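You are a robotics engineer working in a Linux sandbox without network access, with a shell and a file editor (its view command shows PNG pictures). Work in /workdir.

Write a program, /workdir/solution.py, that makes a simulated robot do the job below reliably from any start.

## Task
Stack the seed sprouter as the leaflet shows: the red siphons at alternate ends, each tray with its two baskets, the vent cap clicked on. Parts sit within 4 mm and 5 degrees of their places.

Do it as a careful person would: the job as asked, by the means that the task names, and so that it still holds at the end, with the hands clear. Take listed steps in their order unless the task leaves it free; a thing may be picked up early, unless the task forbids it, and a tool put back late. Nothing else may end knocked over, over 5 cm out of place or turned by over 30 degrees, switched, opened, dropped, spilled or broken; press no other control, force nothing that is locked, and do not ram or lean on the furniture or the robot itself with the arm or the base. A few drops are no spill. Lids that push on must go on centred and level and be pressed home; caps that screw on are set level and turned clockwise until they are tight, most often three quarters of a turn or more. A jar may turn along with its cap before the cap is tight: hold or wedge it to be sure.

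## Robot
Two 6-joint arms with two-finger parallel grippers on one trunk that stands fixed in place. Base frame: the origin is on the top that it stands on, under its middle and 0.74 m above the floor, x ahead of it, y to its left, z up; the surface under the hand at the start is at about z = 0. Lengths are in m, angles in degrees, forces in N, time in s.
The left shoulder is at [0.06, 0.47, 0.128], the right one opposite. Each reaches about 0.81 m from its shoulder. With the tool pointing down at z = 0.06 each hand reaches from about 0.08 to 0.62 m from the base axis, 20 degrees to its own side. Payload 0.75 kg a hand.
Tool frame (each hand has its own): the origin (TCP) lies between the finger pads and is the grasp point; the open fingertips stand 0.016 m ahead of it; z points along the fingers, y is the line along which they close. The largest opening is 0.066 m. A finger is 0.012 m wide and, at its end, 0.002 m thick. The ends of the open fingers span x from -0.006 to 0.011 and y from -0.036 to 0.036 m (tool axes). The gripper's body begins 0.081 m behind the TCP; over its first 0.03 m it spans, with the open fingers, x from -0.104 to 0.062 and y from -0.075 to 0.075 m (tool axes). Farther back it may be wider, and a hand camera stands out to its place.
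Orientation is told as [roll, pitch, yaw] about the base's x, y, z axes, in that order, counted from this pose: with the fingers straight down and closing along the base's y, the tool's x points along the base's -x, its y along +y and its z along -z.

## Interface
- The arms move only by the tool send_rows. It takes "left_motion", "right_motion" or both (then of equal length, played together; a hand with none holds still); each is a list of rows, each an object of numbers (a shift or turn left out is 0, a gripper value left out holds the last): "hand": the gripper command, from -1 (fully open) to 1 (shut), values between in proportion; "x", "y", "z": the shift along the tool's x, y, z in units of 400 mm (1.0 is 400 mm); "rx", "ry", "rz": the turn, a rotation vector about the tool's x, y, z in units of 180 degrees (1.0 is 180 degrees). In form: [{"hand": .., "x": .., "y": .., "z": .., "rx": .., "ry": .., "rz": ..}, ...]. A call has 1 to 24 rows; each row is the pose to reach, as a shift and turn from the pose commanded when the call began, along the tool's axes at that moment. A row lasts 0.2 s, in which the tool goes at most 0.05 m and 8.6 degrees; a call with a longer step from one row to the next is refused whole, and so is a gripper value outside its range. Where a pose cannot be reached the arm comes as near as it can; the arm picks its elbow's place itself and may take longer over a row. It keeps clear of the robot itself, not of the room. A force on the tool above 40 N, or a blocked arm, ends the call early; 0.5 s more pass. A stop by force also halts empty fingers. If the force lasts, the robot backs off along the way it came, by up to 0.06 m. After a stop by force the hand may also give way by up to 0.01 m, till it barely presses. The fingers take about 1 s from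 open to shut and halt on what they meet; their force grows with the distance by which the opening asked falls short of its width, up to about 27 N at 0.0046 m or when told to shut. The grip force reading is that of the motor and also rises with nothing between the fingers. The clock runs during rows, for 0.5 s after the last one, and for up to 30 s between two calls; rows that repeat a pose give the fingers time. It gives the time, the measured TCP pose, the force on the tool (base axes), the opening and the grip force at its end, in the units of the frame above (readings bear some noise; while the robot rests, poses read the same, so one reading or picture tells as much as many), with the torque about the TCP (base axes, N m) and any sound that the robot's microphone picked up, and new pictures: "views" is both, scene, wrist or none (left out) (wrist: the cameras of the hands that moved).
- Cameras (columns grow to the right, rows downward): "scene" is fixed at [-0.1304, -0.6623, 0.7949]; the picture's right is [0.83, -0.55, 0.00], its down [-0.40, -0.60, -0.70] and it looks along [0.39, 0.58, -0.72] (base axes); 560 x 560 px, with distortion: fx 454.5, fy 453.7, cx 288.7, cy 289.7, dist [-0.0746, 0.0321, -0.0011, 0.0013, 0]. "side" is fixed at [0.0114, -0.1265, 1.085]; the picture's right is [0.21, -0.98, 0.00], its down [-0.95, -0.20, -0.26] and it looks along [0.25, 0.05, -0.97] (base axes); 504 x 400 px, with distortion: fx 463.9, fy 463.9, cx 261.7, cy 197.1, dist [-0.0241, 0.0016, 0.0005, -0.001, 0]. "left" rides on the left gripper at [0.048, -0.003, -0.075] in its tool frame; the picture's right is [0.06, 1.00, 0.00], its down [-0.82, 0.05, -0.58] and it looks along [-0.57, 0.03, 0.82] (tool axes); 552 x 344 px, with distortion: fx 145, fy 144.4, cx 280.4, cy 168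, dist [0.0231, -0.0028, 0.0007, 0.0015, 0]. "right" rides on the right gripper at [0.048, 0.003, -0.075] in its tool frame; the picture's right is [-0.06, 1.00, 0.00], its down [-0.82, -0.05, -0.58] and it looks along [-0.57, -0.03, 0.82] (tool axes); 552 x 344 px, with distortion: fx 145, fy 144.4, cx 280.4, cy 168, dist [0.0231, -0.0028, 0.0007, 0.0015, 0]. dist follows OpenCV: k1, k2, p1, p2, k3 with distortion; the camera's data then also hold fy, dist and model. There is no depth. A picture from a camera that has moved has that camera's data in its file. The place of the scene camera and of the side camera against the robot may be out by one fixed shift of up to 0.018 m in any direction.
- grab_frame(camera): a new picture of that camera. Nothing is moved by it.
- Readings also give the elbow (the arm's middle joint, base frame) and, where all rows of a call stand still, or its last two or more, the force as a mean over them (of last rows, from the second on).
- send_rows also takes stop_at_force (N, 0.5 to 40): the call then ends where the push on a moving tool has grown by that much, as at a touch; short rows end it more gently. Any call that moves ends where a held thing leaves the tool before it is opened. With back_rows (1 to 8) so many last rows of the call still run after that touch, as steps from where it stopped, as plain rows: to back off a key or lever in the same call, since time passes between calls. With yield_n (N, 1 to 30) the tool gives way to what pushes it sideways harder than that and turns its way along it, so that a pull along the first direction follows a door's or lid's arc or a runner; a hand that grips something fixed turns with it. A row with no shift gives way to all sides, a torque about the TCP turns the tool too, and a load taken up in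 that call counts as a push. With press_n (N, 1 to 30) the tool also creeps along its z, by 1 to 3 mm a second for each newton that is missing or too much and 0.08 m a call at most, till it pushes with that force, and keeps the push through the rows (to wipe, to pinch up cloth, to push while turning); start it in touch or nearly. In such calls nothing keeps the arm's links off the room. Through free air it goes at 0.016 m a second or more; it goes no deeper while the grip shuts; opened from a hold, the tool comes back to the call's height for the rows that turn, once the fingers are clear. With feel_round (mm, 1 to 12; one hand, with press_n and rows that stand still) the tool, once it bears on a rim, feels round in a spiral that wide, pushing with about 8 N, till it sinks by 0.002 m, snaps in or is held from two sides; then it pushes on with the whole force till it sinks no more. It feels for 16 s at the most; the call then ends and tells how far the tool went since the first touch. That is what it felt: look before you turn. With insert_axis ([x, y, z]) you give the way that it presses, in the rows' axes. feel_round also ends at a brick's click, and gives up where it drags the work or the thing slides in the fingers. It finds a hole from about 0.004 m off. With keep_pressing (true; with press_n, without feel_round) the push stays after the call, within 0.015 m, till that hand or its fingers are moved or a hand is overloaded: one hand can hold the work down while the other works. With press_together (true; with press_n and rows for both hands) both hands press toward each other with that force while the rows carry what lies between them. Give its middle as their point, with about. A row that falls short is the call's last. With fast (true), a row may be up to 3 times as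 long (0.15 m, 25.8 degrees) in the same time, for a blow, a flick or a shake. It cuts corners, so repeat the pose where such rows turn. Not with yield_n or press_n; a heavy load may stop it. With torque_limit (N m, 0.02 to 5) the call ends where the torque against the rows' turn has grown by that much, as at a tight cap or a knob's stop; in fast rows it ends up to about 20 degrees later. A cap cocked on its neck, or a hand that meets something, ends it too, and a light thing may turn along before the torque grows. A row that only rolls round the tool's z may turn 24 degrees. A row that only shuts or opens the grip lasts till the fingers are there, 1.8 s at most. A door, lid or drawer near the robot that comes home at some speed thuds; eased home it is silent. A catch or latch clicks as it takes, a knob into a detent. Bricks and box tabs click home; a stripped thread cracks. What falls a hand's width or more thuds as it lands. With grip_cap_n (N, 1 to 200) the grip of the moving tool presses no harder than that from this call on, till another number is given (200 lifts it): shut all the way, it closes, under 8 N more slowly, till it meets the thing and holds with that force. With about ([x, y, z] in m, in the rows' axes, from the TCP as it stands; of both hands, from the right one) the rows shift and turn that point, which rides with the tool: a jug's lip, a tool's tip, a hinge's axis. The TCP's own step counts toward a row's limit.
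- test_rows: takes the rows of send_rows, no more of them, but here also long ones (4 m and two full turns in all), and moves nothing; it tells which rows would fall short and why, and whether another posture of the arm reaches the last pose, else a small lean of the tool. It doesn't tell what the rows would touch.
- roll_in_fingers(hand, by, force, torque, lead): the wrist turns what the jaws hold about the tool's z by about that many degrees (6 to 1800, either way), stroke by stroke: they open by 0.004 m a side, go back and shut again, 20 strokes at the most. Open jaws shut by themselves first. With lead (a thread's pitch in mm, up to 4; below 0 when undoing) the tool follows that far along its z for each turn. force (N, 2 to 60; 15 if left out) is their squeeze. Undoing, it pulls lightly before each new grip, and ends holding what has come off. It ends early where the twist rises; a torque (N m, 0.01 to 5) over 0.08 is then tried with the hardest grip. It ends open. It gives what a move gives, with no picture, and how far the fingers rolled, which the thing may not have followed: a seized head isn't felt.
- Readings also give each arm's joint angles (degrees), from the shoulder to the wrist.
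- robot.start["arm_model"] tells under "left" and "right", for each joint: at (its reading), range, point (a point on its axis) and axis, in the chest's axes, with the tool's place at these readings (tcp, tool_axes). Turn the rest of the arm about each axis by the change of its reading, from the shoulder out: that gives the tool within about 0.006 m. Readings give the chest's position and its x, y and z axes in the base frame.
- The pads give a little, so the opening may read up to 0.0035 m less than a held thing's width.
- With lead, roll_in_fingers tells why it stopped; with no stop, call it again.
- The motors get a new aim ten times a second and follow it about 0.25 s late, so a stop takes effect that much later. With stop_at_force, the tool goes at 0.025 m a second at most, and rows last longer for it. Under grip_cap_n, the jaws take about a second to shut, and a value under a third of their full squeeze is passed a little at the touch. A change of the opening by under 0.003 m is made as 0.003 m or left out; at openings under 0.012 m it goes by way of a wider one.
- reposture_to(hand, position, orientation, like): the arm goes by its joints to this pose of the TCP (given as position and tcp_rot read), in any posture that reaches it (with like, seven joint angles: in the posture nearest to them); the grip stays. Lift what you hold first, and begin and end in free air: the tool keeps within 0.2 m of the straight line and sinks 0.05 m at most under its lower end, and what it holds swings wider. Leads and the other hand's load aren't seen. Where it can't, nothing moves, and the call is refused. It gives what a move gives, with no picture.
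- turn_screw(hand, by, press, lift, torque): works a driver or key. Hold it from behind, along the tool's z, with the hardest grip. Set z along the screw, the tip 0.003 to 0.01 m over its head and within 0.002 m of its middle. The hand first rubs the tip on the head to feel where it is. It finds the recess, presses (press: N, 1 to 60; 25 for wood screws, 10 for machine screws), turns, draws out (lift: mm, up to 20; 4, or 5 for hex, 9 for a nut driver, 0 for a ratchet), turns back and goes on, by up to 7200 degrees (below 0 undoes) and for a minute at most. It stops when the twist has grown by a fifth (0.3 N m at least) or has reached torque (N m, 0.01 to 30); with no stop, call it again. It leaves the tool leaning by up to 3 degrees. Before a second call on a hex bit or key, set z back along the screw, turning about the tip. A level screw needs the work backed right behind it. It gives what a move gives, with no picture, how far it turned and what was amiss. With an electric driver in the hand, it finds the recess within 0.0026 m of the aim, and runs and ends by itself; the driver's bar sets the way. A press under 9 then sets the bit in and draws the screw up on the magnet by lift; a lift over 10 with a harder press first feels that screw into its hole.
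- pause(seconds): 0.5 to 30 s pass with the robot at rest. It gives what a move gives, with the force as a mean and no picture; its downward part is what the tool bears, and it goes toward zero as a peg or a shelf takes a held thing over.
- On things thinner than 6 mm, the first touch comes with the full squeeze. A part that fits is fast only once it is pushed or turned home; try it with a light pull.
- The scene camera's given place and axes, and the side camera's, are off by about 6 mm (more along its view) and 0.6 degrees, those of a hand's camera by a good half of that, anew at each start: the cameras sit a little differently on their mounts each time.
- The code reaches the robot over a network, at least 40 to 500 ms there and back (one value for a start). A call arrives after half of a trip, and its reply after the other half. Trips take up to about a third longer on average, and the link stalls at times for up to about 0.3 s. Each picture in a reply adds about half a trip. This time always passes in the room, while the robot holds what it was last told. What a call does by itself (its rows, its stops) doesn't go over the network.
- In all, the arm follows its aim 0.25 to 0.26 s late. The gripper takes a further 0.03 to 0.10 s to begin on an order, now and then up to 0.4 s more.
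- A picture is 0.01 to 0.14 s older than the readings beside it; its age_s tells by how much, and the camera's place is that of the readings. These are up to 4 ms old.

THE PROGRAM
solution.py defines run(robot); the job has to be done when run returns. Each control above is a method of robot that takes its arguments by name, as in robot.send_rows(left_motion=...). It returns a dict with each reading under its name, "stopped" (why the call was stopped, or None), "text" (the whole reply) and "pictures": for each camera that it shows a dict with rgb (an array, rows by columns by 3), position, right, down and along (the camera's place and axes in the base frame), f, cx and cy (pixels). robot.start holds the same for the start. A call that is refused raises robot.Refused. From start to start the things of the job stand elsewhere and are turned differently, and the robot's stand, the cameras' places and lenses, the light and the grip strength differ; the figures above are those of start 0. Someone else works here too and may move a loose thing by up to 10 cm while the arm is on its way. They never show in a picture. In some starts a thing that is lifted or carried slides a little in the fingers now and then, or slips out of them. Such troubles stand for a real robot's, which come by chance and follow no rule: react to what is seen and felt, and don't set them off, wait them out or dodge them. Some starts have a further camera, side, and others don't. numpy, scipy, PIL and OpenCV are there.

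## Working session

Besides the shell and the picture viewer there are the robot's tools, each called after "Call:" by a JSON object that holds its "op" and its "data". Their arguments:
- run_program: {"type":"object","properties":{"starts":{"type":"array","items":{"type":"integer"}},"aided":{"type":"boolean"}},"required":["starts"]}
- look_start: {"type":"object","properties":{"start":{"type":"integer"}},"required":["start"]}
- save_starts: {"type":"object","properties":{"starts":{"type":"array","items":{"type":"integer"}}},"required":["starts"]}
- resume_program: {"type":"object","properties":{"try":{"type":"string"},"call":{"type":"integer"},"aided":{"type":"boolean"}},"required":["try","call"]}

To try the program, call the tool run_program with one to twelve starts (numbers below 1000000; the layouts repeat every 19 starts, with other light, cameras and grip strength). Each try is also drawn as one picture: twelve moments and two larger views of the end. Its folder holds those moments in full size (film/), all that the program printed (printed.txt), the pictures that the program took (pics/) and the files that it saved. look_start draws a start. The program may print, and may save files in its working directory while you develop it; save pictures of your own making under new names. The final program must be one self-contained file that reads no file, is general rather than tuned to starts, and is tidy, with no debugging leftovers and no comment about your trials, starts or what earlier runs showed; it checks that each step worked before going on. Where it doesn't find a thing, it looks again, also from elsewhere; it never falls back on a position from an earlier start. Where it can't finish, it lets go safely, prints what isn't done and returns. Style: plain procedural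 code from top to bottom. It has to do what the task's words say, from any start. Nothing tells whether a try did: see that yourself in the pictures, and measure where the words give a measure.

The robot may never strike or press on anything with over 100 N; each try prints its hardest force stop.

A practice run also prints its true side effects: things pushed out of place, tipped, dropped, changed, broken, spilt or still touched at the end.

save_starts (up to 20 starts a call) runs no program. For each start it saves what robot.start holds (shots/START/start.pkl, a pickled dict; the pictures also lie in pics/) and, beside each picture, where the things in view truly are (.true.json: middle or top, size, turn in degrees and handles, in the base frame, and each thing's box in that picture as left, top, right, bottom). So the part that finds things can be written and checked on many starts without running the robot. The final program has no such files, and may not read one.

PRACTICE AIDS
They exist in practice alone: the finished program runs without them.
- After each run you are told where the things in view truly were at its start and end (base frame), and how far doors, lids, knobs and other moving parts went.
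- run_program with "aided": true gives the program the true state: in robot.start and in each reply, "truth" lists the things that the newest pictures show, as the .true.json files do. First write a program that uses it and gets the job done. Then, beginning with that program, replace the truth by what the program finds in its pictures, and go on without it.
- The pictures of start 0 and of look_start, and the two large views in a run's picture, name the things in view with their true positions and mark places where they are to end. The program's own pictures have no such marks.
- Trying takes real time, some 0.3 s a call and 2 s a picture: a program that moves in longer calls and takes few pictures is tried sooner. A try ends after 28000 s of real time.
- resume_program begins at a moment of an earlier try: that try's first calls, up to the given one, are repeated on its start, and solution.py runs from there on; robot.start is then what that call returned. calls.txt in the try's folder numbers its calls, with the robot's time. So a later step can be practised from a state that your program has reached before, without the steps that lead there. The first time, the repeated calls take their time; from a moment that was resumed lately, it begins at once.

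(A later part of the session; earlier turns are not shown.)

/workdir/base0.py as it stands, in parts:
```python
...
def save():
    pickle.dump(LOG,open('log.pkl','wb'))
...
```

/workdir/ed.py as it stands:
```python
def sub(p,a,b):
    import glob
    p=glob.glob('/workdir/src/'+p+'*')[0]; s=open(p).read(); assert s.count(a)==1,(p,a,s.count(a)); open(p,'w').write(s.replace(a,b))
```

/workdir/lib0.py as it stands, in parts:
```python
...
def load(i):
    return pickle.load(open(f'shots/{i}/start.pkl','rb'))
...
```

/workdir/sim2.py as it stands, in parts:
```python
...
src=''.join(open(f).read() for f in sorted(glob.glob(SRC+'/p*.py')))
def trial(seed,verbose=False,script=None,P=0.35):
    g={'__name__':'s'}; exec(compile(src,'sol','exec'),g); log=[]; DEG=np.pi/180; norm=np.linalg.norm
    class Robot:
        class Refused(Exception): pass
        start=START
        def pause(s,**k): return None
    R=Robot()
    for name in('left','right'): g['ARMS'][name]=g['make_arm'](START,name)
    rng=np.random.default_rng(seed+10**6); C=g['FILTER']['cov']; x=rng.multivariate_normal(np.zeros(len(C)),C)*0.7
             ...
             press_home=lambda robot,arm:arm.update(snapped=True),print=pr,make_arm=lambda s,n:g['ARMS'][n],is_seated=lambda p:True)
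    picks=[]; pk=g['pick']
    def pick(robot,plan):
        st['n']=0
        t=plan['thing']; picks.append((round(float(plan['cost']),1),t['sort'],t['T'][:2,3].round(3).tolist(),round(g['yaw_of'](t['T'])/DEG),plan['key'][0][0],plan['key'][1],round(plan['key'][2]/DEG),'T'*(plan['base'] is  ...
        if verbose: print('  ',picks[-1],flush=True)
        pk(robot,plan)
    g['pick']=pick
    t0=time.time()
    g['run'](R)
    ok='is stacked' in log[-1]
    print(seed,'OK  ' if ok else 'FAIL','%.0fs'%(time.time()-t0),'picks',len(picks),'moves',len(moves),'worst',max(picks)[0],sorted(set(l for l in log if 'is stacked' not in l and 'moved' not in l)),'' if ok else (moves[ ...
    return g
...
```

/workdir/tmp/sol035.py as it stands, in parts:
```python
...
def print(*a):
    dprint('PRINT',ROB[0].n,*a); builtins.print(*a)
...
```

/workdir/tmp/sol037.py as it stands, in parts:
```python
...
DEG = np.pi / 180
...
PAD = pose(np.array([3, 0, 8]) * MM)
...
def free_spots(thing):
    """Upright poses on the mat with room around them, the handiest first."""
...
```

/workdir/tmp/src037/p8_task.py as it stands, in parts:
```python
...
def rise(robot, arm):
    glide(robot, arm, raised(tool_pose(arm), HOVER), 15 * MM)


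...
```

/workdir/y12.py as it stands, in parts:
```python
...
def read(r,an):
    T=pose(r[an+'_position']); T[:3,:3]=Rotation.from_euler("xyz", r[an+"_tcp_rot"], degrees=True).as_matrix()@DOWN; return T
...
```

Call:
{"op": "run_program", "data": {"starts": [137,152,156,158,159,160,161,162,163,165,167,169], "aided": false}}

```text
start 137: the program ran to its end; ended at 1133 s after 520 calls; force stops 0; side effects: none; picture: runs/037_start137/film.png
truly, at the start (base frame, m): sprouter dish middle [0.264, -0.009, 0.026], turned -85.0 degrees; sprouter tray middle [0.142, 0.226, 0.023], turned -96.0 degrees; siphon cap middle [0.158, 0.082, 0.015], turned -68.0 degrees; green seed basket middle [0.442, 0.319, 0.015], turned -96.0 degrees; green seed basket middle [0.578, 0.128, 0.015], turned -135.0 degrees; sprouter tray middle [0.045, -0.219, 0.023], turned 12.0 degrees; siphon cap middle [0.169, 0.027, 0.015], turned 105.0 degrees; orange seed basket middle [0.378, 0.041, 0.015], turned 174.0 degrees; orange seed basket middle [0.407, -0.063, 0.015], turned -176.0 degrees; sprouter tray middle [0.297, 0.238, 0.023], turned -76.0 degrees; siphon cap middle [0.099, -0.001, 0.015], turned -11.0 degrees; purple seed basket middle [0.373, -0.179, 0.015], turned 7.0 degrees; purple seed basket middle [0.42, -0.293, 0.015], turned -10.0 degrees; sprouter lid middle [0.288, -0.378, 0.014], turned 118.0 degrees; vent cap middle [0.123, -0.088, 0.011], turned -56.0 degrees; sprouter leaflet middle [0.583, -0.263, 0.133], turned -93.0 degrees
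truly, at the end (base frame, m): sprouter dish middle [0.264, -0.009, 0.026], turned -85.0 degrees; sprouter tray middle [0.264, -0.008, 0.152], turned -85.0 degrees; siphon cap middle [0.26, 0.056, 0.112], turned 85.0 degrees; green seed basket middle [0.261, 0.049, 0.071], turned 95.0 degrees; green seed basket middle [0.265, -0.015, 0.071], turned -85.0 degrees; sprouter tray middle [0.265, -0.007, 0.111], turned 95.0 degrees; siphon cap middle [0.27, -0.071, 0.071], turned 16.0 degrees; orange seed basket middle [0.265, -0.001, 0.112], turned -85.0 degrees; orange seed basket middle [0.271, -0.063, 0.112], turned 95.0 degrees; sprouter tray middle [0.265, -0.008, 0.07], turned -85.0 degrees; siphon cap middle [0.27, -0.071, 0.153], turned 114.0 degrees; purple seed basket middle [0.26, 0.049, 0.153], turned -85.0 degrees; purple seed basket middle [0.266, -0.014, 0.153], turned -85.0 degrees; sprouter lid middle [0.264, -0.009, 0.184], turned -85.0 degrees; vent cap middle [0.264, -0.009, 0.191], turned 174.0 degrees; sprouter leaflet middle [0.583, -0.263, 0.133], turned -93.0 degrees
the tray is not where it was; trying again
The sprouter is stacked.

start 152: the program ran to its end; ended at 921 s after 495 calls; force stops 0; side effects: none; picture: runs/037_start152/film.png
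truly, at the start (base frame, m): sprouter dish middle [0.23, -0.02, 0.026], turned -90.0 degrees; sprouter tray middle [0.09, 0.227, 0.023], turned 34.0 degrees; siphon cap middle [0.133, 0.076, 0.015], turned -96.0 degrees; green seed basket middle [0.446, 0.252, 0.015], turned 113.0 degrees; green seed basket middle [0.44, 0.113, 0.015], turned -90.0 degrees; sprouter tray middle [0.07, -0.303, 0.023], turned 175.0 degrees; siphon cap middle [0.126, 0.028, 0.015], turned 156.0 degrees; orange seed basket middle [0.373, 0.011, 0.015], turned -99.0 degrees; orange seed basket middle [0.393, -0.085, 0.015], turned -122.0 degrees; sprouter tray middle [0.293, 0.247, 0.023], turned -90.0 degrees; siphon cap middle [0.126, -0.032, 0.015], turned 75.0 degrees; purple seed basket middle [0.353, -0.196, 0.015], turned 6.0 degrees; purple seed basket middle [0.361, -0.308, 0.015], turned -1.0 degrees; sprouter lid middle [0.244, -0.275, 0.014], turned -83.0 degrees; vent cap middle [0.093, -0.136, 0.011], turned 72.0 degrees; sprouter leaflet middle [0.554, -0.29, 0.133], turned -90.0 degrees
truly, at the end (base frame, m): sprouter dish middle [0.23, -0.02, 0.026], turned -90.0 degrees; sprouter tray middle [0.23, -0.019, 0.152], turned -91.0 degrees; siphon cap middle [0.229, -0.083, 0.153], turned -131.0 degrees; green seed basket middle [0.231, 0.036, 0.071], turned -91.0 degrees; green seed basket middle [0.23, -0.027, 0.071], turned -90.0 degrees; sprouter tray middle [0.23, -0.019, 0.111], turned 90.0 degrees; siphon cap middle [0.23, 0.045, 0.112], turned -159.0 degrees; orange seed basket middle [0.231, -0.013, 0.112], turned 89.0 degrees; orange seed basket middle [0.229, -0.074, 0.112], turned -91.0 degrees; sprouter tray middle [0.23, -0.019, 0.07], turned -90.0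 degrees; siphon cap middle [0.23, -0.083, 0.071], turned 149.0 degrees; purple seed basket middle [0.231, 0.037, 0.153], turned 89.0 degrees; purple seed basket middle [0.23, -0.026, 0.153], turned 90.0 degrees; sprouter lid middle [0.23, -0.02, 0.184], turned 89.0 degrees; vent cap middle [0.23, -0.02, 0.191], turned -37.0 degrees; sprouter leaflet middle [0.554, -0.29, 0.133], turned -90.0 degrees
The sprouter is stacked.

start 156: the program ran to its end; ended at 1220 s after 590 calls; force stops 0; side effects: none; picture: runs/037_start156/film.png
truly, at the start (base frame, m): sprouter dish middle [0.264, -0.009, 0.026], turned -85.0 degrees; sprouter tray middle [0.142, 0.226, 0.023], turned -96.0 degrees; siphon cap middle [0.158, 0.082, 0.015], turned -68.0 degrees; green seed basket middle [0.442, 0.319, 0.015], turned -96.0 degrees; green seed basket middle [0.578, 0.128, 0.015], turned -135.0 degrees; sprouter tray middle [0.045, -0.219, 0.023], turned 12.0 degrees; siphon cap middle [0.169, 0.027, 0.015], turned 105.0 degrees; orange seed basket middle [0.378, 0.041, 0.015], turned 174.0 degrees; orange seed basket middle [0.407, -0.063, 0.015], turned -176.0 degrees; sprouter tray middle [0.297, 0.238, 0.023], turned -76.0 degrees; siphon cap middle [0.099, -0.001, 0.015], turned -11.0 degrees; purple seed basket middle [0.373, -0.179, 0.015], turned 7.0 degrees; purple seed basket middle [0.42, -0.293, 0.015], turned -10.0 degrees; sprouter lid middle [0.288, -0.378, 0.014], turned 118.0 degrees; vent cap middle [0.123, -0.088, 0.011], turned -56.0 degrees; sprouter leaflet middle [0.583, -0.262, 0.133], turned -93.0 degrees
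truly, at the end (base frame, m): sprouter dish middle [0.264, -0.008, 0.026], turned -85.0 degrees; sprouter tray middle [0.264, -0.007, 0.152], turned -85.0 degrees; siphon cap middle [0.261, 0.056, 0.112], turned 81.0 degrees; green seed basket middle [0.26, 0.047, 0.071], turned -85.0 degrees; green seed basket middle [0.266, -0.017, 0.071], turned -85.0 degrees; sprouter tray middle [0.265, -0.007, 0.111], turned 95.0 degrees; siphon cap middle [0.27, -0.071, 0.071], turned -1.0 degrees; orange seed basket middle [0.269, -0.064, 0.112], turned -86.0 degrees; orange seed basket middle [0.266, 0.0, 0.112], turned 95.0 degrees; sprouter tray middle [0.265, -0.008, 0.07], turned -85.0 degrees; siphon cap middle [0.269, -0.071, 0.153], turned 113.0 degrees; purple seed basket middle [0.261, 0.048, 0.153], turned -85.0 degrees; purple seed basket middle [0.266, -0.014, 0.153], turned -85.0 degrees; sprouter lid middle [0.264, -0.008, 0.184], turned -85.0 degrees; vent cap middle [0.264, -0.008, 0.191], turned -66.0 degrees; sprouter leaflet middle [0.583, -0.262, 0.133], turned -93.0 degrees
The sprouter is stacked.

start 158: the program ran to its end; ended at 578 s after 294 calls; force stops 0; side effects: wj basket00 is still touched; picture: runs/037_start158/film.png
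truly, at the start (base frame, m): sprouter dish middle [0.362, -0.04, 0.026], turned -79.0 degrees; sprouter tray middle [0.169, 0.241, 0.023], turned -116.0 degrees; siphon cap middle [0.234, 0.106, 0.015], turned 148.0 degrees; green seed basket middle [0.658, 0.178, 0.015], turned 117.0 degrees; green seed basket middle [0.486, 0.167, 0.015], turned -15.0 degrees; sprouter tray middle [0.108, -0.228, 0.023], turned -141.0 degrees; siphon cap middle [0.165, -0.036, 0.015], turned 7.0 degrees; orange seed basket middle [0.531, 0.036, 0.015], turned 11.0 degrees; orange seed basket middle [0.481, -0.077, 0.015], turned 0.0 degrees; sprouter tray middle [0.366, 0.22, 0.023], turned -78.0 degrees; siphon cap middle [0.156, -0.078, 0.015], turned -93.0 degrees; purple seed basket middle [0.486, -0.191, 0.015], turned 0.0 degrees; purple seed basket middle [0.461, -0.331, 0.015], turned 21.0 degrees; sprouter lid middle [0.325, -0.273, 0.014], turned -74.0 degrees; vent cap middle [0.098, -0.061, 0.011], turned -81.0 degrees; sprouter leaflet middle [0.641, -0.269, 0.133], turned -86.0 degrees
truly, at the end (base frame, m): sprouter dish middle [0.362, -0.04, 0.026], turned -79.0 degrees; sprouter tray middle [0.361, -0.039, 0.07], turned -79.0 degrees; siphon cap middle [0.234, 0.106, 0.015], turned 148.0 degrees; green seed basket middle [0.361, -0.046, 0.192], turned 101.0 degrees; green seed basket middle [0.35, 0.016, 0.071], turned -79.0 degrees; sprouter tray middle [0.108, -0.228, 0.023], turned -141.0 degrees; siphon cap middle [0.165, -0.036, 0.015], turned 7.0 degrees; orange seed basket middle [0.531, 0.036, 0.015], turned 11.0 degrees; orange seed basket middle [0.453, -0.424, 0.015], turned 91.0 degrees; sprouter tray middle [0.366, 0.22, 0.023], turned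 -78.0 degrees; siphon cap middle [0.156, -0.078, 0.015], turned -93.0 degrees; purple seed basket middle [0.486, -0.191, 0.015], turned 0.0 degrees; purple seed basket middle [0.461, -0.331, 0.015], turned 21.0 degrees; sprouter lid middle [0.325, -0.273, 0.014], turned -74.0 degrees; vent cap middle [0.098, -0.061, 0.011], turned -81.0 degrees; sprouter leaflet middle [0.641, -0.269, 0.133], turned -86.0 degrees
the green basket does not go home; trying again
there is no room for the green basket; trying again
there is no room for the green basket; trying again
there is no room for the green basket; trying again
there is no room for the green basket; trying again
there is no room for the green basket; trying again
there is no room for the green basket; trying again
there is no room for the green basket; trying again
there is no room for the green basket; trying again
there is no room for the green basket; trying again
there is no room for the green basket; trying again
there is no room for the green basket; trying again
there is no room for the green basket
there is no room for the green basket
there is no room for the green basket
Not stacked: green basket, siphon, tray, orange basket, orange basket, siphon, tray, purple basket, purple basket, siphon, lid, vent cap

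start 159: the program ran to its end; ended at 1016 s after 498 calls; force stops 0; side effects: none; picture: runs/037_start159/film.png
truly, at the start (base frame, m): sprouter dish middle [0.346, -0.022, 0.026], turned -102.0 degrees; sprouter tray middle [0.174, 0.173, 0.023], turned 180.0 degrees; siphon cap middle [0.202, 0.077, 0.015], turned -18.0 degrees; green seed basket middle [0.599, 0.18, 0.015], turned 171.0 degrees; green seed basket middle [0.507, 0.186, 0.015], turned 15.0 degrees; sprouter tray middle [0.178, -0.27, 0.023], turned 65.0 degrees; siphon cap middle [0.166, -0.085, 0.015], turned -144.0 degrees; orange seed basket middle [0.522, 0.064, 0.015], turned -39.0 degrees; orange seed basket middle [0.469, -0.068, 0.015], turned 2.0 degrees; sprouter tray middle [0.376, 0.218, 0.023], turned -81.0 degrees; siphon cap middle [0.114, -0.099, 0.015], turned -137.0 degrees; purple seed basket middle [0.494, -0.185, 0.015], turned 85.0 degrees; purple seed basket middle [0.494, -0.309, 0.015], turned 25.0 degrees; sprouter lid middle [0.358, -0.262, 0.014], turned -73.0 degrees; vent cap middle [0.213, -0.011, 0.011], turned -43.0 degrees; sprouter leaflet middle [0.654, -0.29, 0.133], turned -90.0 degrees
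truly, at the end (base frame, m): sprouter dish middle [0.346, -0.022, 0.026], turned -102.0 degrees; sprouter tray middle [0.346, -0.022, 0.07], turned -102.0 degrees; siphon cap middle [0.358, 0.039, 0.112], turned -148.0 degrees; green seed basket middle [0.358, 0.032, 0.071], turned 78.0 degrees; green seed basket middle [0.344, -0.028, 0.071], turned 78.0 degrees; sprouter tray middle [0.345, -0.023, 0.111], turned 78.0 degrees; siphon cap middle [0.331, -0.085, 0.153], turned -112.0 degrees; orange seed basket middle [0.334, -0.079, 0.112], turned -102.0 degrees; orange seed basket middle [0.347, -0.015, 0.112], turned -102.0 degrees; sprouter tray middle [0.345, -0.022, 0.152], turned -102.0 degrees; siphon cap middle [0.333, -0.085, 0.071], turned -65.0 degrees; purple seed basket middle [0.356, 0.034, 0.153], turned 78.0 degrees; purple seed basket middle [0.342, -0.03, 0.153], turned 78.0 degrees; sprouter lid middle [0.345, -0.022, 0.184], turned -102.0 degrees; vent cap middle [0.345, -0.022, 0.191], turned 35.0 degrees
the tray is not where it was; trying again
The sprouter is stacked.

start 160: the program ran to its end; ended at 1044 s after 475 calls; force stops 0; side effects: none; picture: runs/037_start160/film.png
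truly, at the start (base frame, m): sprouter dish middle [0.341, -0.022, 0.026], turned -89.0 degrees; sprouter tray middle [0.198, 0.21, 0.023], turned -171.0 degrees; siphon cap middle [0.196, 0.046, 0.015], turned -120.0 degrees; green seed basket middle [0.501, 0.265, 0.015], turned 19.0 degrees; green seed basket middle [0.531, 0.156, 0.015], turned -6.0 degrees; sprouter tray middle [0.108, -0.232, 0.023], turned 45.0 degrees; siphon cap middle [0.24, 0.008, 0.015], turned -88.0 degrees; orange seed basket middle [0.59, 0.048, 0.015], turned 132.0 degrees; orange seed basket middle [0.45, -0.078, 0.015], turned -5.0 degrees; sprouter tray middle [0.371, 0.186, 0.023], turned -85.0 degrees; siphon cap middle [0.16, -0.013, 0.015], turned -138.0 degrees; purple seed basket middle [0.491, -0.25, 0.015], turned 158.0 degrees; purple seed basket middle [0.424, -0.407, 0.015], turned 67.0 degrees; sprouter lid middle [0.372, -0.238, 0.014], turned -92.0 degrees; vent cap middle [0.254, -0.18, 0.011], turned 84.0 degrees; sprouter leaflet middle [0.657, -0.279, 0.133], turned -90.0 degrees
truly, at the end (base frame, m): sprouter dish middle [0.341, -0.022, 0.026], turned -89.0 degrees; sprouter tray middle [0.341, -0.02, 0.152], turned -89.0 degrees; siphon cap middle [0.343, -0.083, 0.153], turned 137.0 degrees; green seed basket middle [0.342, 0.034, 0.071], turned 91.0 degrees; green seed basket middle [0.341, -0.028, 0.071], turned 91.0 degrees; sprouter tray middle [0.342, -0.021, 0.111], turned 91.0 degrees; siphon cap middle [0.343, -0.084, 0.071], turned 1.0 degrees; orange seed basket middle [0.342, -0.014, 0.112], turned 91.0 degrees; orange seed basket middle [0.343, -0.077, 0.112], turned -89.0 degrees; sprouter tray middle [0.342, -0.021, 0.07], turned -89.0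 degrees; siphon cap middle [0.341, 0.043, 0.112], turned 96.0 degrees; purple seed basket middle [0.341, -0.027, 0.153], turned 91.0 degrees; purple seed basket middle [0.34, 0.037, 0.153], turned 91.0 degrees; sprouter lid middle [0.341, -0.02, 0.184], turned 91.0 degrees; vent cap middle [0.341, -0.02, 0.191], turned 115.0 degrees
The sprouter is stacked.

start 161: the program ran to its end; ended at 1082 s after 532 calls; force stops 0; side effects: none; picture: runs/037_start161/film.png
truly, at the start (base frame, m): sprouter dish middle [0.332, -0.027, 0.026], turned -94.0 degrees; sprouter tray middle [0.176, 0.215, 0.023], turned -91.0 degrees; siphon cap middle [0.182, 0.067, 0.015], turned -79.0 degrees; green seed basket middle [0.553, 0.284, 0.015], turned -68.0 degrees; green seed basket middle [0.612, 0.064, 0.015], turned 146.0 degrees; sprouter tray middle [0.147, -0.23, 0.023], turned 178.0 degrees; siphon cap middle [0.217, -0.06, 0.015], turned -168.0 degrees; orange seed basket middle [0.501, 0.124, 0.015], turned -100.0 degrees; orange seed basket middle [0.455, -0.072, 0.015], turned 153.0 degrees; sprouter tray middle [0.34, 0.224, 0.023], turned -88.0 degrees; siphon cap middle [0.207, 0.027, 0.015], turned -93.0 degrees; purple seed basket middle [0.485, -0.186, 0.015], turned -18.0 degrees; purple seed basket middle [0.413, -0.398, 0.015], turned 84.0 degrees; sprouter lid middle [0.377, -0.24, 0.014], turned -90.0 degrees; vent cap middle [0.153, -0.057, 0.011], turned 136.0 degrees; sprouter leaflet middle [0.652, -0.278, 0.133], turned -89.0 degrees
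truly, at the end (base frame, m): sprouter dish middle [0.332, -0.027, 0.026], turned -94.0 degrees; sprouter tray middle [0.332, -0.027, 0.152], turned -94.0 degrees; siphon cap middle [0.337, 0.038, 0.112], turned -103.0 degrees; green seed basket middle [0.332, -0.034, 0.071], turned -94.0 degrees; green seed basket middle [0.336, 0.03, 0.071], turned 85.0 degrees; sprouter tray middle [0.333, -0.026, 0.111], turned 86.0 degrees; siphon cap middle [0.329, -0.089, 0.071], turned -85.0 degrees; orange seed basket middle [0.334, -0.02, 0.112], turned -93.0 degrees; orange seed basket middle [0.329, -0.082, 0.112], turned -93.0 degrees; sprouter tray middle [0.333, -0.026, 0.07], turned -94.0 degrees; siphon cap middle [0.328, -0.09, 0.153], turned -159.0 degrees; purple seed basket middle [0.332, -0.034, 0.153], turned -93.0 degrees; purple seed basket middle [0.337, 0.029, 0.153], turned -94.0 degrees; sprouter lid middle [0.332, -0.027, 0.184], turned -94.0 degrees; vent cap middle [0.332, -0.027, 0.191], turned 73.0 degrees
The sprouter is stacked.

start 162: the program ran to its end; ended at 1000 s after 490 calls; force stops 0; side effects: none; picture: runs/037_start162/film.png
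truly, at the start (base frame, m): sprouter dish middle [0.272, 0.034, 0.026], turned -85.0 degrees; sprouter tray middle [0.138, 0.258, 0.023], turned -20.0 degrees; siphon cap middle [0.152, 0.149, 0.015], turned -132.0 degrees; green seed basket middle [0.448, 0.372, 0.015], turned -86.0 degrees; green seed basket middle [0.49, 0.207, 0.015], turned -18.0 degrees; sprouter tray middle [0.151, -0.218, 0.023], turned -63.0 degrees; siphon cap middle [0.141, 0.073, 0.015], turned 4.0 degrees; orange seed basket middle [0.464, 0.085, 0.015], turned -156.0 degrees; orange seed basket middle [0.398, -0.03, 0.015], turned -14.0 degrees; sprouter tray middle [0.325, 0.251, 0.023], turned -85.0 degrees; siphon cap middle [0.114, 0.016, 0.015], turned 28.0 degrees; purple seed basket middle [0.415, -0.174, 0.015], turned -4.0 degrees; purple seed basket middle [0.353, -0.389, 0.015], turned -84.0 degrees; sprouter lid middle [0.311, -0.185, 0.014], turned -91.0 degrees; vent cap middle [0.145, -0.055, 0.011], turned 68.0 degrees; sprouter leaflet middle [0.604, -0.24, 0.133], turned -90.0 degrees
truly, at the end (base frame, m): sprouter dish middle [0.272, 0.034, 0.026], turned -85.0 degrees; sprouter tray middle [0.272, 0.034, 0.152], turned -84.0 degrees; siphon cap middle [0.267, 0.097, 0.112], turned -61.0 degrees; green seed basket middle [0.267, 0.089, 0.071], turned 96.0 degrees; green seed basket middle [0.273, 0.026, 0.071], turned 96.0 degrees; sprouter tray middle [0.273, 0.033, 0.111], turned 96.0 degrees; siphon cap middle [0.279, -0.03, 0.153], turned -55.0 degrees; orange seed basket middle [0.272, 0.039, 0.112], turned 95.0 degrees; orange seed basket middle [0.28, -0.022, 0.112], turned 96.0 degrees; sprouter tray middle [0.273, 0.034, 0.07], turned -85.0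 degrees; siphon cap middle [0.279, -0.03, 0.071], turned 80.0 degrees; purple seed basket middle [0.266, 0.09, 0.153], turned 96.0 degrees; purple seed basket middle [0.273, 0.027, 0.153], turned 96.0 degrees; sprouter lid middle [0.272, 0.033, 0.184], turned -84.0 degrees; vent cap middle [0.272, 0.033, 0.191], turned -89.0 degrees
The sprouter is stacked.

start 163: the program ran to its end; ended at 1010 s after 512 calls; force stops 0; side effects: none; picture: runs/037_start163/film.png
truly, at the start (base frame, m): sprouter dish middle [0.265, -0.028, 0.026], turned -82.0 degrees; sprouter tray middle [0.108, 0.216, 0.023], turned 175.0 degrees; siphon cap middle [0.016, 0.093, 0.015], turned 29.0 degrees; green seed basket middle [0.264, 0.427, 0.015], turned 52.0 degrees; green seed basket middle [0.484, 0.108, 0.015], turned -69.0 degrees; sprouter tray middle [0.028, -0.259, 0.023], turned -171.0 degrees; siphon cap middle [0.137, -0.039, 0.015], turned 142.0 degrees; orange seed basket middle [0.386, 0.059, 0.015], turned 4.0 degrees; orange seed basket middle [0.393, -0.082, 0.015], turned 1.0 degrees; sprouter tray middle [0.275, 0.2, 0.023], turned -94.0 degrees; siphon cap middle [0.136, 0.081, 0.015], turned -24.0 degrees; purple seed basket middle [0.331, -0.209, 0.015], turned -15.0 degrees; purple seed basket middle [0.346, -0.321, 0.015], turned 158.0 degrees; sprouter lid middle [0.212, -0.286, 0.014], turned -95.0 degrees; vent cap middle [0.084, -0.111, 0.011], turned -19.0 degrees; sprouter leaflet middle [0.541, -0.304, 0.133], turned -90.0 degrees
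truly, at the end (base frame, m): sprouter dish middle [0.265, -0.028, 0.026], turned -82.0 degrees; sprouter tray middle [0.265, -0.027, 0.07], turned -82.0 degrees; siphon cap middle [0.273, -0.091, 0.153], turned 3.0 degrees; green seed basket middle [0.259, 0.029, 0.071], turned -82.0 degrees; green seed basket middle [0.267, -0.036, 0.071], turned -82.0 degrees; sprouter tray middle [0.265, -0.028, 0.111], turned 98.0 degrees; siphon cap middle [0.274, -0.09, 0.071], turned -143.0 degrees; orange seed basket middle [0.264, -0.021, 0.112], turned 98.0 degrees; orange seed basket middle [0.272, -0.083, 0.112], turned -82.0 degrees; sprouter tray middle [0.264, -0.028, 0.152], turned -82.0 degrees; siphon cap middle [0.257, 0.035, 0.112], turned 97.0 degrees; purple seed basket middle [0.258, 0.028, 0.153], turned -82.0 degrees; purple seed basket middle [0.266, -0.034, 0.153], turned 98.0 degrees; sprouter lid middle [0.264, -0.028, 0.184], turned 98.0 degrees; vent cap middle [0.264, -0.028, 0.191], turned -46.0 degrees; sprouter leaflet middle [0.541, -0.304, 0.133], turned -90.0 degrees
The sprouter is stacked.

start 165: the program ran to its end; ended at 1014 s after 521 calls; force stops 0; side effects: none; picture: runs/037_start165/film.png
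truly, at the start (base frame, m): sprouter dish middle [0.312, 0.024, 0.026], turned -88.0 degrees; sprouter tray middle [0.068, 0.244, 0.023], turned 158.0 degrees; siphon cap middle [0.217, 0.187, 0.015], turned 135.0 degrees; green seed basket middle [0.53, 0.312, 0.015], turned 115.0 degrees; green seed basket middle [0.544, 0.16, 0.015], turned 84.0 degrees; sprouter tray middle [0.197, -0.264, 0.023], turned 95.0 degrees; siphon cap middle [0.105, 0.085, 0.015], turned 163.0 degrees; orange seed basket middle [0.445, 0.139, 0.015], turned -11.0 degrees; orange seed basket middle [0.432, 0.017, 0.015], turned 6.0 degrees; sprouter tray middle [0.32, 0.293, 0.023], turned -84.0 degrees; siphon cap middle [0.11, 0.027, 0.015], turned 20.0 degrees; purple seed basket middle [0.433, -0.194, 0.015], turned 4.0 degrees; purple seed basket middle [0.368, -0.38, 0.015], turned -118.0 degrees; sprouter lid middle [0.319, -0.182, 0.014], turned -89.0 degrees; vent cap middle [0.177, -0.075, 0.011], turned 119.0 degrees; sprouter leaflet middle [0.59, -0.208, 0.133], turned -87.0 degrees
truly, at the end (base frame, m): sprouter dish middle [0.312, 0.024, 0.026], turned -88.0 degrees; sprouter tray middle [0.313, 0.023, 0.07], turned -88.0 degrees; siphon cap middle [0.31, 0.086, 0.112], turned -109.0 degrees; green seed basket middle [0.311, 0.08, 0.071], turned 92.0 degrees; green seed basket middle [0.313, 0.016, 0.071], turned 92.0 degrees; sprouter tray middle [0.312, 0.023, 0.111], turned 92.0 degrees; siphon cap middle [0.313, -0.04, 0.153], turned -108.0 degrees; orange seed basket middle [0.312, 0.029, 0.112], turned 92.0 degrees; orange seed basket middle [0.315, -0.032, 0.112], turned 92.0 degrees; sprouter tray middle [0.311, 0.023, 0.152], turned -88.0 degrees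; siphon cap middle [0.315, -0.04, 0.071], turned 56.0 degrees; purple seed basket middle [0.31, 0.015, 0.153], turned -88.0 degrees; purple seed basket middle [0.31, 0.081, 0.153], turned 92.0 degrees; sprouter lid middle [0.31, 0.024, 0.184], turned -88.0 degrees; vent cap middle [0.31, 0.024, 0.191], turned 76.0 degrees
The sprouter is stacked.

start 167: the program ran to its end; ended at 1225 s after 560 calls; force stops 0; side effects: none; picture: runs/037_start167/film.png
truly, at the start (base frame, m): sprouter dish middle [0.311, -0.027, 0.026], turned -96.0 degrees; sprouter tray middle [0.255, 0.2, 0.023], turned -90.0 degrees; siphon cap middle [0.122, 0.098, 0.015], turned 173.0 degrees; green seed basket middle [0.483, 0.374, 0.015], turned -17.0 degrees; green seed basket middle [0.565, 0.186, 0.015], turned -71.0 degrees; sprouter tray middle [0.246, -0.255, 0.023], turned -75.0 degrees; siphon cap middle [0.169, 0.085, 0.015], turned 118.0 degrees; orange seed basket middle [0.457, 0.003, 0.015], turned -20.0 degrees; orange seed basket middle [0.463, -0.093, 0.015], turned -95.0 degrees; sprouter tray middle [0.407, 0.203, 0.023], turned -91.0 degrees; siphon cap middle [0.176, 0.007, 0.015], turned -142.0 degrees; purple seed basket middle [0.496, -0.19, 0.015], turned 6.0 degrees; purple seed basket middle [0.498, -0.343, 0.015], turned -1.0 degrees; sprouter lid middle [0.377, -0.24, 0.014], turned -90.0 degrees; vent cap middle [0.157, -0.078, 0.011], turned 177.0 degrees; sprouter leaflet middle [0.645, -0.292, 0.133], turned -91.0 degrees
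truly, at the end (base frame, m): sprouter dish middle [0.311, -0.027, 0.026], turned -96.0 degrees; sprouter tray middle [0.313, -0.026, 0.152], turned -96.0 degrees; siphon cap middle [0.319, 0.037, 0.112], turned 73.0 degrees; green seed basket middle [0.317, 0.029, 0.071], turned -96.0 degrees; green seed basket middle [0.312, -0.036, 0.071], turned -96.0 degrees; sprouter tray middle [0.313, -0.026, 0.111], turned 84.0 degrees; siphon cap middle [0.307, -0.089, 0.153], turned 22.0 degrees; orange seed basket middle [0.313, -0.02, 0.112], turned 84.0 degrees; orange seed basket middle [0.308, -0.081, 0.112], turned 84.0 degrees; sprouter tray middle [0.312, -0.026, 0.07], turned -96.0 degrees; siphon cap middle [0.306, -0.089, 0.071], turned -56.0 degrees; purple seed basket middle [0.312, -0.032, 0.153], turned 84.0 degrees; purple seed basket middle [0.319, 0.029, 0.153], turned -96.0 degrees; sprouter lid middle [0.312, -0.027, 0.184], turned 84.0 degrees; vent cap middle [0.312, -0.027, 0.191], turned -180.0 degrees
The sprouter is stacked.

start 169: the program ran to its end; ended at 1049 s after 558 calls; force stops 0; side effects: none; picture: runs/037_start169/film.png
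truly, at the start (base frame, m): sprouter dish middle [0.282, 0.023, 0.026], turned -85.0 degrees; sprouter tray middle [0.139, 0.251, 0.023], turned -31.0 degrees; siphon cap middle [0.118, 0.095, 0.015], turned -129.0 degrees; green seed basket middle [0.55, 0.312, 0.015], turned 59.0 degrees; green seed basket middle [0.533, 0.153, 0.015], turned -105.0 degrees; sprouter tray middle [0.13, -0.206, 0.023], turned -147.0 degrees; siphon cap middle [0.092, -0.084, 0.015], turned 131.0 degrees; orange seed basket middle [0.424, 0.117, 0.015], turned 10.0 degrees; orange seed basket middle [0.425, -0.012, 0.015], turned -23.0 degrees; sprouter tray middle [0.33, 0.291, 0.023], turned -88.0 degrees; siphon cap middle [0.162, 0.099, 0.015], turned -104.0 degrees; purple seed basket middle [0.451, -0.148, 0.015], turned 8.0 degrees; purple seed basket middle [0.415, -0.378, 0.015], turned 151.0 degrees; sprouter lid middle [0.306, -0.204, 0.014], turned -100.0 degrees; vent cap middle [0.098, -0.032, 0.011], turned 145.0 degrees; sprouter leaflet middle [0.604, -0.24, 0.133], turned -90.0 degrees
truly, at the end (base frame, m): sprouter dish middle [0.282, 0.023, 0.026], turned -85.0 degrees; sprouter tray middle [0.282, 0.024, 0.152], turned -85.0 degrees; siphon cap middle [0.277, 0.088, 0.112], turned 106.0 degrees; green seed basket middle [0.277, 0.081, 0.071], turned -85.0 degrees; green seed basket middle [0.284, 0.016, 0.071], turned -85.0 degrees; sprouter tray middle [0.283, 0.025, 0.111], turned 95.0 degrees; siphon cap middle [0.287, -0.04, 0.153], turned -63.0 degrees; orange seed basket middle [0.283, 0.031, 0.112], turned 95.0 degrees; orange seed basket middle [0.288, -0.031, 0.112], turned 95.0 degrees; sprouter tray middle [0.283, 0.024, 0.07], turned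 -85.0 degrees; siphon cap middle [0.288, -0.04, 0.071], turned 175.0 degrees; purple seed basket middle [0.278, 0.081, 0.153], turned 95.0 degrees; purple seed basket middle [0.282, 0.018, 0.153], turned 95.0 degrees; sprouter lid middle [0.282, 0.023, 0.184], turned 95.0 degrees; vent cap middle [0.282, 0.023, 0.191], turned 46.0 degrees; sprouter leaflet middle [0.604, -0.24, 0.133], turned -90.0 degrees
the tray is not where it was; trying again
The sprouter is stacked.
```

```bash
cd /workdir; ls runs/037_start158/pics | grep png | tail -n 30 | tr '\n' ' '; echo; grep -n pause runs/037_start158/calls.txt | head -n 3; python - <<'EOF'
from PIL import Image,ImageDraw
import glob,json
fs=sorted(glob.glob('runs/037_start158/pics/*t.png'))[-24:]
for f in fs:
    c=json.load(open(f[:-3]+'json')); print(f[-14:],c['position'],c['along'])
sel=[fs[i] for i in (0,1,2,3,4,5,6,7,8,12,22,23)]
W,H=552,260
o=Image.new('RGB',(3*W,4*H))
for i,f in enumerate(sel):
    im=Image.open(f).crop((138,40,414,170+0)).resize((W,H),Image.BICUBIC); ImageDraw.Draw(im).text((4,4),f[-14:],fill=(255,0,0)); o.paste(im,((i%3)*W,(i//3)*H))
o.save('tmp/l158.png')
EOF
```

```text
136_left.png 138_left.png 154_left.png 158_left.png 161_left.png 163_left.png 170_left.png 172_left.png 174_left.png 177_left.png 187_left.png 190_left.png 192_left.png 211_left.png 213_left.png 215_left.png 226_left.png 228_left.png 230_left.png 248_left.png 251_left.png 253_left.png 269_left.png 271_left.png 273_left.png 291_left.png 293_left.png 295_left.png 313_left.png 315_left.png 
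280:280 513.5 s pause
282:282 520.1 s pause
283:283 525.0 s pause
s/170_left.png [0.6528, 0.2003, 0.1182] [0.0007, -0.1062, -0.9944]
s/172_left.png [0.6524, 0.2009, 0.1809] [0.0083, -0.1051, -0.9945]
s/174_left.png [0.3651, -0.0226, 0.2308] [-0.0328, -0.0886, -0.9956]
s/177_left.png [0.3637, -0.0232, 0.2145] [-0.0308, -0.0892, -0.9956]
s/187_left.png [0.3649, -0.0244, 0.1731] [-0.029, -0.0888, -0.9957]
s/190_left.png [0.3651, -0.0247, 0.2184] [-0.0249, -0.0903, -0.9956]
s/192_left.png [0.3628, -0.0041, 0.205] [-0.001, -0.2798, -0.9601]
s/211_left.png [0.3626, -0.0043, 0.1729] [0.008, -0.3094, -0.9509]
s/213_left.png [0.363, -0.0049, 0.2125] [0.0065, -0.3067, -0.9517]
s/215_left.png [0.361, -0.0067, 0.2109] [-0.0043, -0.2534, -0.9674]
s/226_left.png [0.362, -0.0045, 0.1731] [0.0045, -0.2911, -0.9567]
s/228_left.png [0.3612, -0.0035, 0.2121] [0.0082, -0.2922, -0.9563]
s/230_left.png [0.362, -0.0033, 0.2102] [0.0003, -0.2904, -0.9569]
s/248_left.png [0.3625, -0.0034, 0.1729] [0.0135, -0.3117, -0.95]
s/251_left.png [0.3629, -0.0044, 0.2108] [0.0097, -0.3035, -0.9528]
s/253_left.png [0.3599, -0.0066, 0.2089] [-0.0013, -0.2614, -0.9652]
s/269_left.png [0.3611, -0.0054, 0.1728] [0.0069, -0.292, -0.9564]
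s/271_left.png [0.3609, -0.0045, 0.2129] [0.0058, -0.2878, -0.9576]
s/273_left.png [0.3613, -0.006, 0.2086] [0.0067, -0.2883, -0.9576]
s/291_left.png [0.3618, -0.0069, 0.175] [0.0122, -0.2978, -0.9546]
s/293_left.png [0.3613, -0.0071, 0.2108] [0.0126, -0.292, -0.9564]
s/295_left.png [0.3602, -0.0049, 0.2082] [-0.0008, -0.2519, -0.9678]
s/313_left.png [0.3606, -0.0051, 0.1734] [0.0058, -0.2805, -0.9598]
s/315_left.png [0.3601, -0.0047, 0.2122] [0.0024, -0.2742, -0.9616]
```

View /workdir/tmp/l158.png

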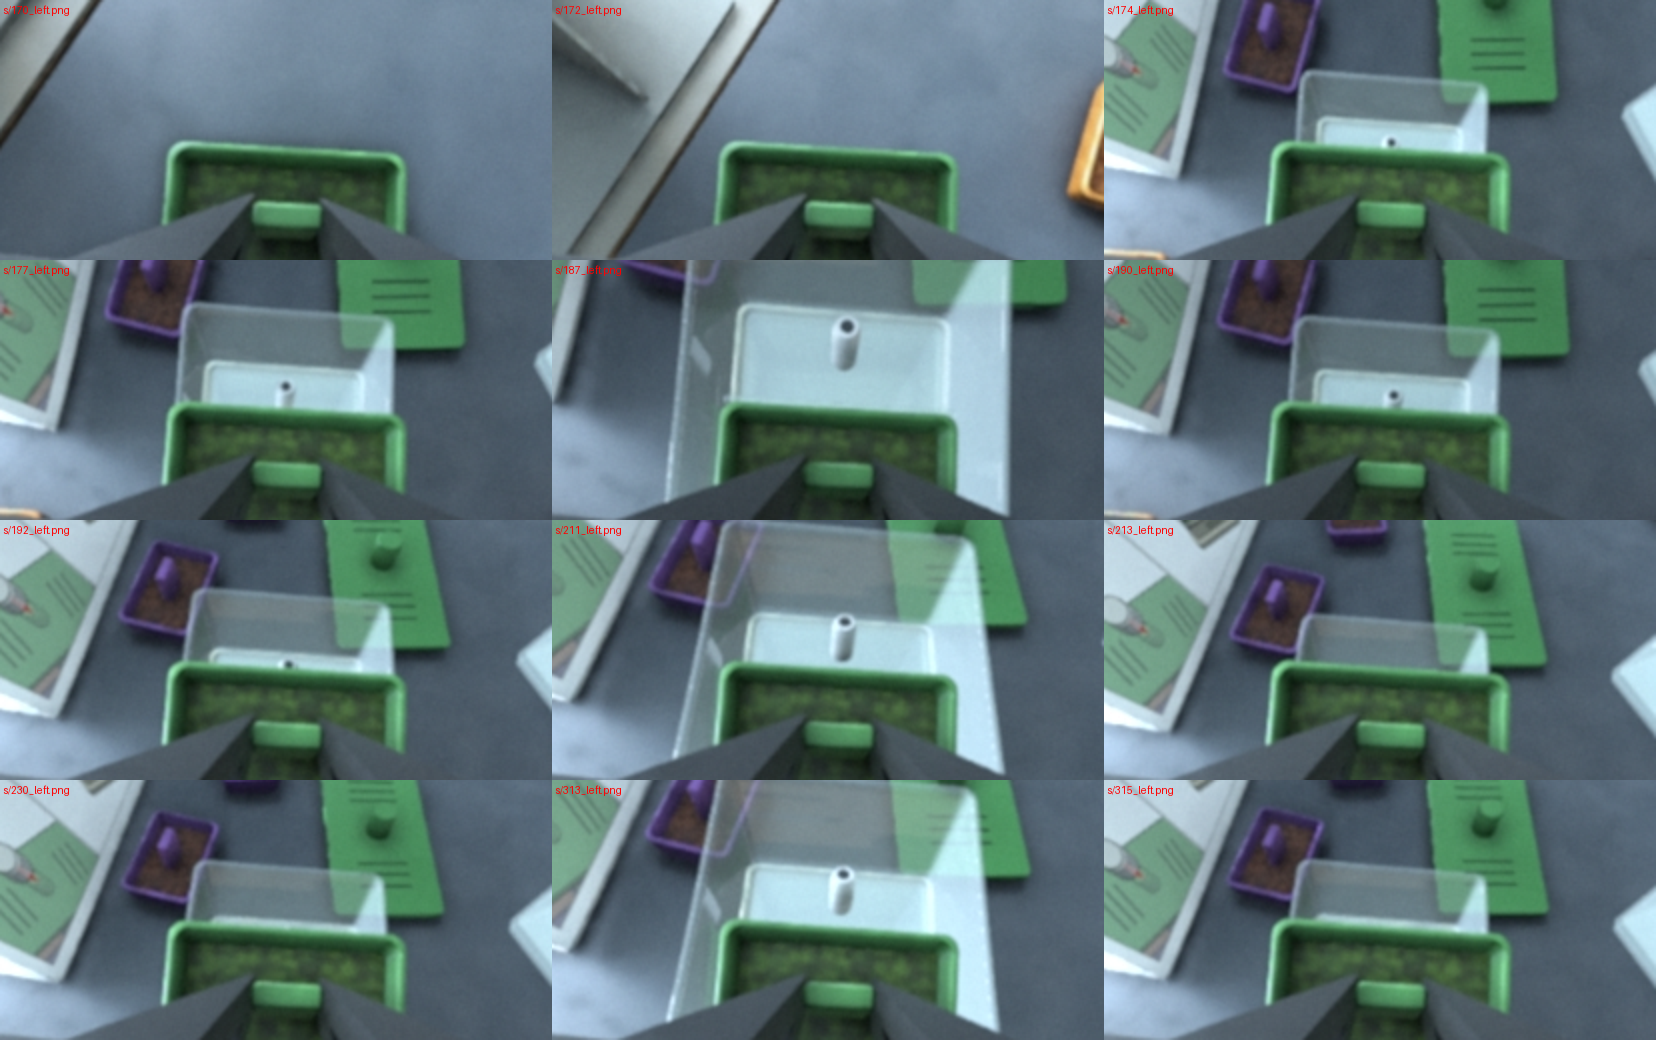

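View /workdir/runs/037_start158/film.png

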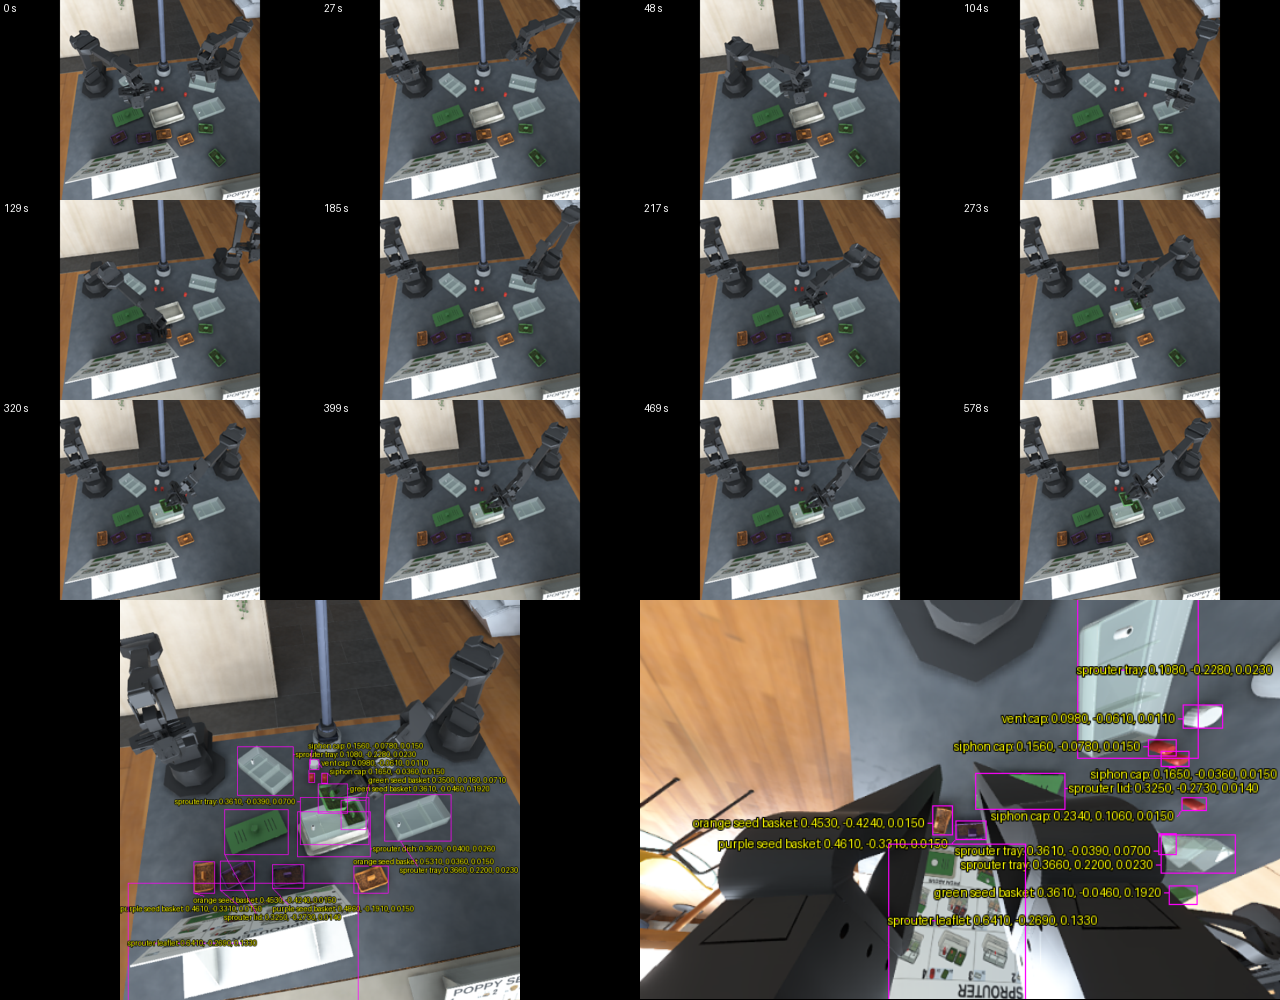

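```bash
cd /workdir; export OMP_NUM_THREADS=1; cat > e3.py <<'EOF'
from ed import sub
sub('p8','''    thing["hand"], arm["held"] = arm, thing
    rise(robot, arm)
''','''    thing["hand"], arm["held"], plan["taken"] = arm, thing, thing["T"]
    rise(robot, arm)
''')
sub('p8','''    """Sets the held thing down on a free spot, or else where it was taken from."""
    arm, thing = plan["arm"], plan["thing"]
    spots = list(free_spots(thing))
    for limit, places in ((3, spots), (np.inf, [thing["home"]] + spots)):
        for spot in places:
''','''    """Sets the held thing down on a free spot, or else where it was taken from.

    If it seems to have swung too far between the pads for that, it is set down the way it was taken.
    """
    arm, thing = plan["arm"], plan["thing"]
    spots = list(free_spots(thing))
    for held, limit in ((thing["T"], 3), (thing["T"], np.inf), (plan["taken"], np.inf)):
        thing["T"] = held
        for spot in spots + [thing["home"]]:
''')
EOF
PYTHONPATH=. python e3.py
python - <<'EOF'
s=open('/workdir/src/p8_task.py').read()
s=s.replace('''        for spot in spots + [thing["home"]]:
''','''        for spot in [thing["home"]] * (limit == np.inf) + spots:
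''')
open('/workdir/src/p8_task.py','w').write(s)
s=open('/workdir/sim2.py').read()
s=s.replace("    t0=time.time()\n",'''    if os.environ.get('SWING'):
        ins=g['insert']
        def insert(robot,plan):
            t=plan['thing']; arm=plan['arm']
            if t['sort']=='green basket' and t['home'][0,3]>0.6 and not st.get('swung'):
                st['swung']=1; H=g['in_hand'](arm); PAD=g['PAD']; best=None
                for sg in (1,-1):
                    H2=PAD@g['pose'](turn=(0,sg*12*DEG,0))@g['inv'](PAD)@H
                    if best is None or abs(H2[2,2])<abs(best[2,2]): best=H2
                t['T']=t['T']@g['inv'](H)@best; g['glide'](robot,arm,g['target'](plan,0.047)); raise g['Trouble']('swung')
            if st.get('swung') and t['sort']=='siphon': print('REACHED siphon',flush=True); os._exit(0)
            ins(robot,plan)
        g['insert']=insert
    t0=time.time()
''',1).replace("def trial(seed,verbose=False,script=None,P=0.35)","def trial(seed,verbose=False,script=None,P=0 if os.environ.get('SWING') else 0.35)")
open('/workdir/sim2.py','w').write(s)
EOF
(SRC=tmp/src037 SWING=1 timeout 60 python sim2.py 6 7 v > tmp/old.txt 2>&1 &); SWING=1 timeout 70 python sim2.py 6 7 v; echo OLD; head -n 8 tmp/old.txt; sed -n '/^def park/,/^def recover/p' src/p8*.py
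```

```text
   (0.4, 'orange basket', [0.481, -0.077], 0, 'r', 90, -8, 'T')
   (1.5, 'tray', [0.169, 0.241], -116, 'l', -90, 0, '')
   (3.1, 'green basket', [0.486, 0.167], -15, 'l', 90, 0, '')
   (11.1, 'green basket', [0.658, 0.178], 117, 'l', 90, -40, '')
    swung; trying again
   (15.6, 'green basket', [0.658, 0.178], 117, 'l', 0, -32, '')
   (2.1, 'siphon', [0.156, -0.078], -93, 'r', 0, 0, '')
REACHED siphon
OLD
   (0.4, 'orange basket', [0.481, -0.077], 0, 'r', 90, -8, 'T')
   (1.5, 'tray', [0.169, 0.241], -116, 'l', -90, 0, '')
   (3.1, 'green basket', [0.486, 0.167], -15, 'l', 90, 0, '')
   (11.1, 'green basket', [0.658, 0.178], 117, 'l', 90, -40, '')
    swung; trying again
    there is no room for the green basket; trying again
    there is no room for the green basket; trying again
    there is no room for the green basket; trying again
def park(robot, plan):
    """Sets the held thing down on a free spot, or else where it was taken from.

    If it seems to have swung too far between the pads for that, it is set down the way it was taken.
    """
    arm, thing = plan["arm"], plan["thing"]
    spots = list(free_spots(thing))
    for held, limit in ((thing["T"], 3), (thing["T"], np.inf), (plan["taken"], np.inf)):
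        thing["T"] = held
        for spot in [thing["home"]] * (limit == np.inf) + spots:
            cost, turn = best_turn(arm, thing, spot, TABLE, inv(in_hand(arm)), plan["opening"])
            spot = spot @ upright(0, 0, 0, turn)
            if cost < limit and way_to(arm, reach(arm, hover(arm, spot @ inv(in_hand(arm))))):
                place(robot, dict(plan, base=TABLE, seat=spot, nudge=np.zeros(3)))
                return
    raise Trouble(f"there is no room for the {thing['sort']}")


def recover(robot):
```

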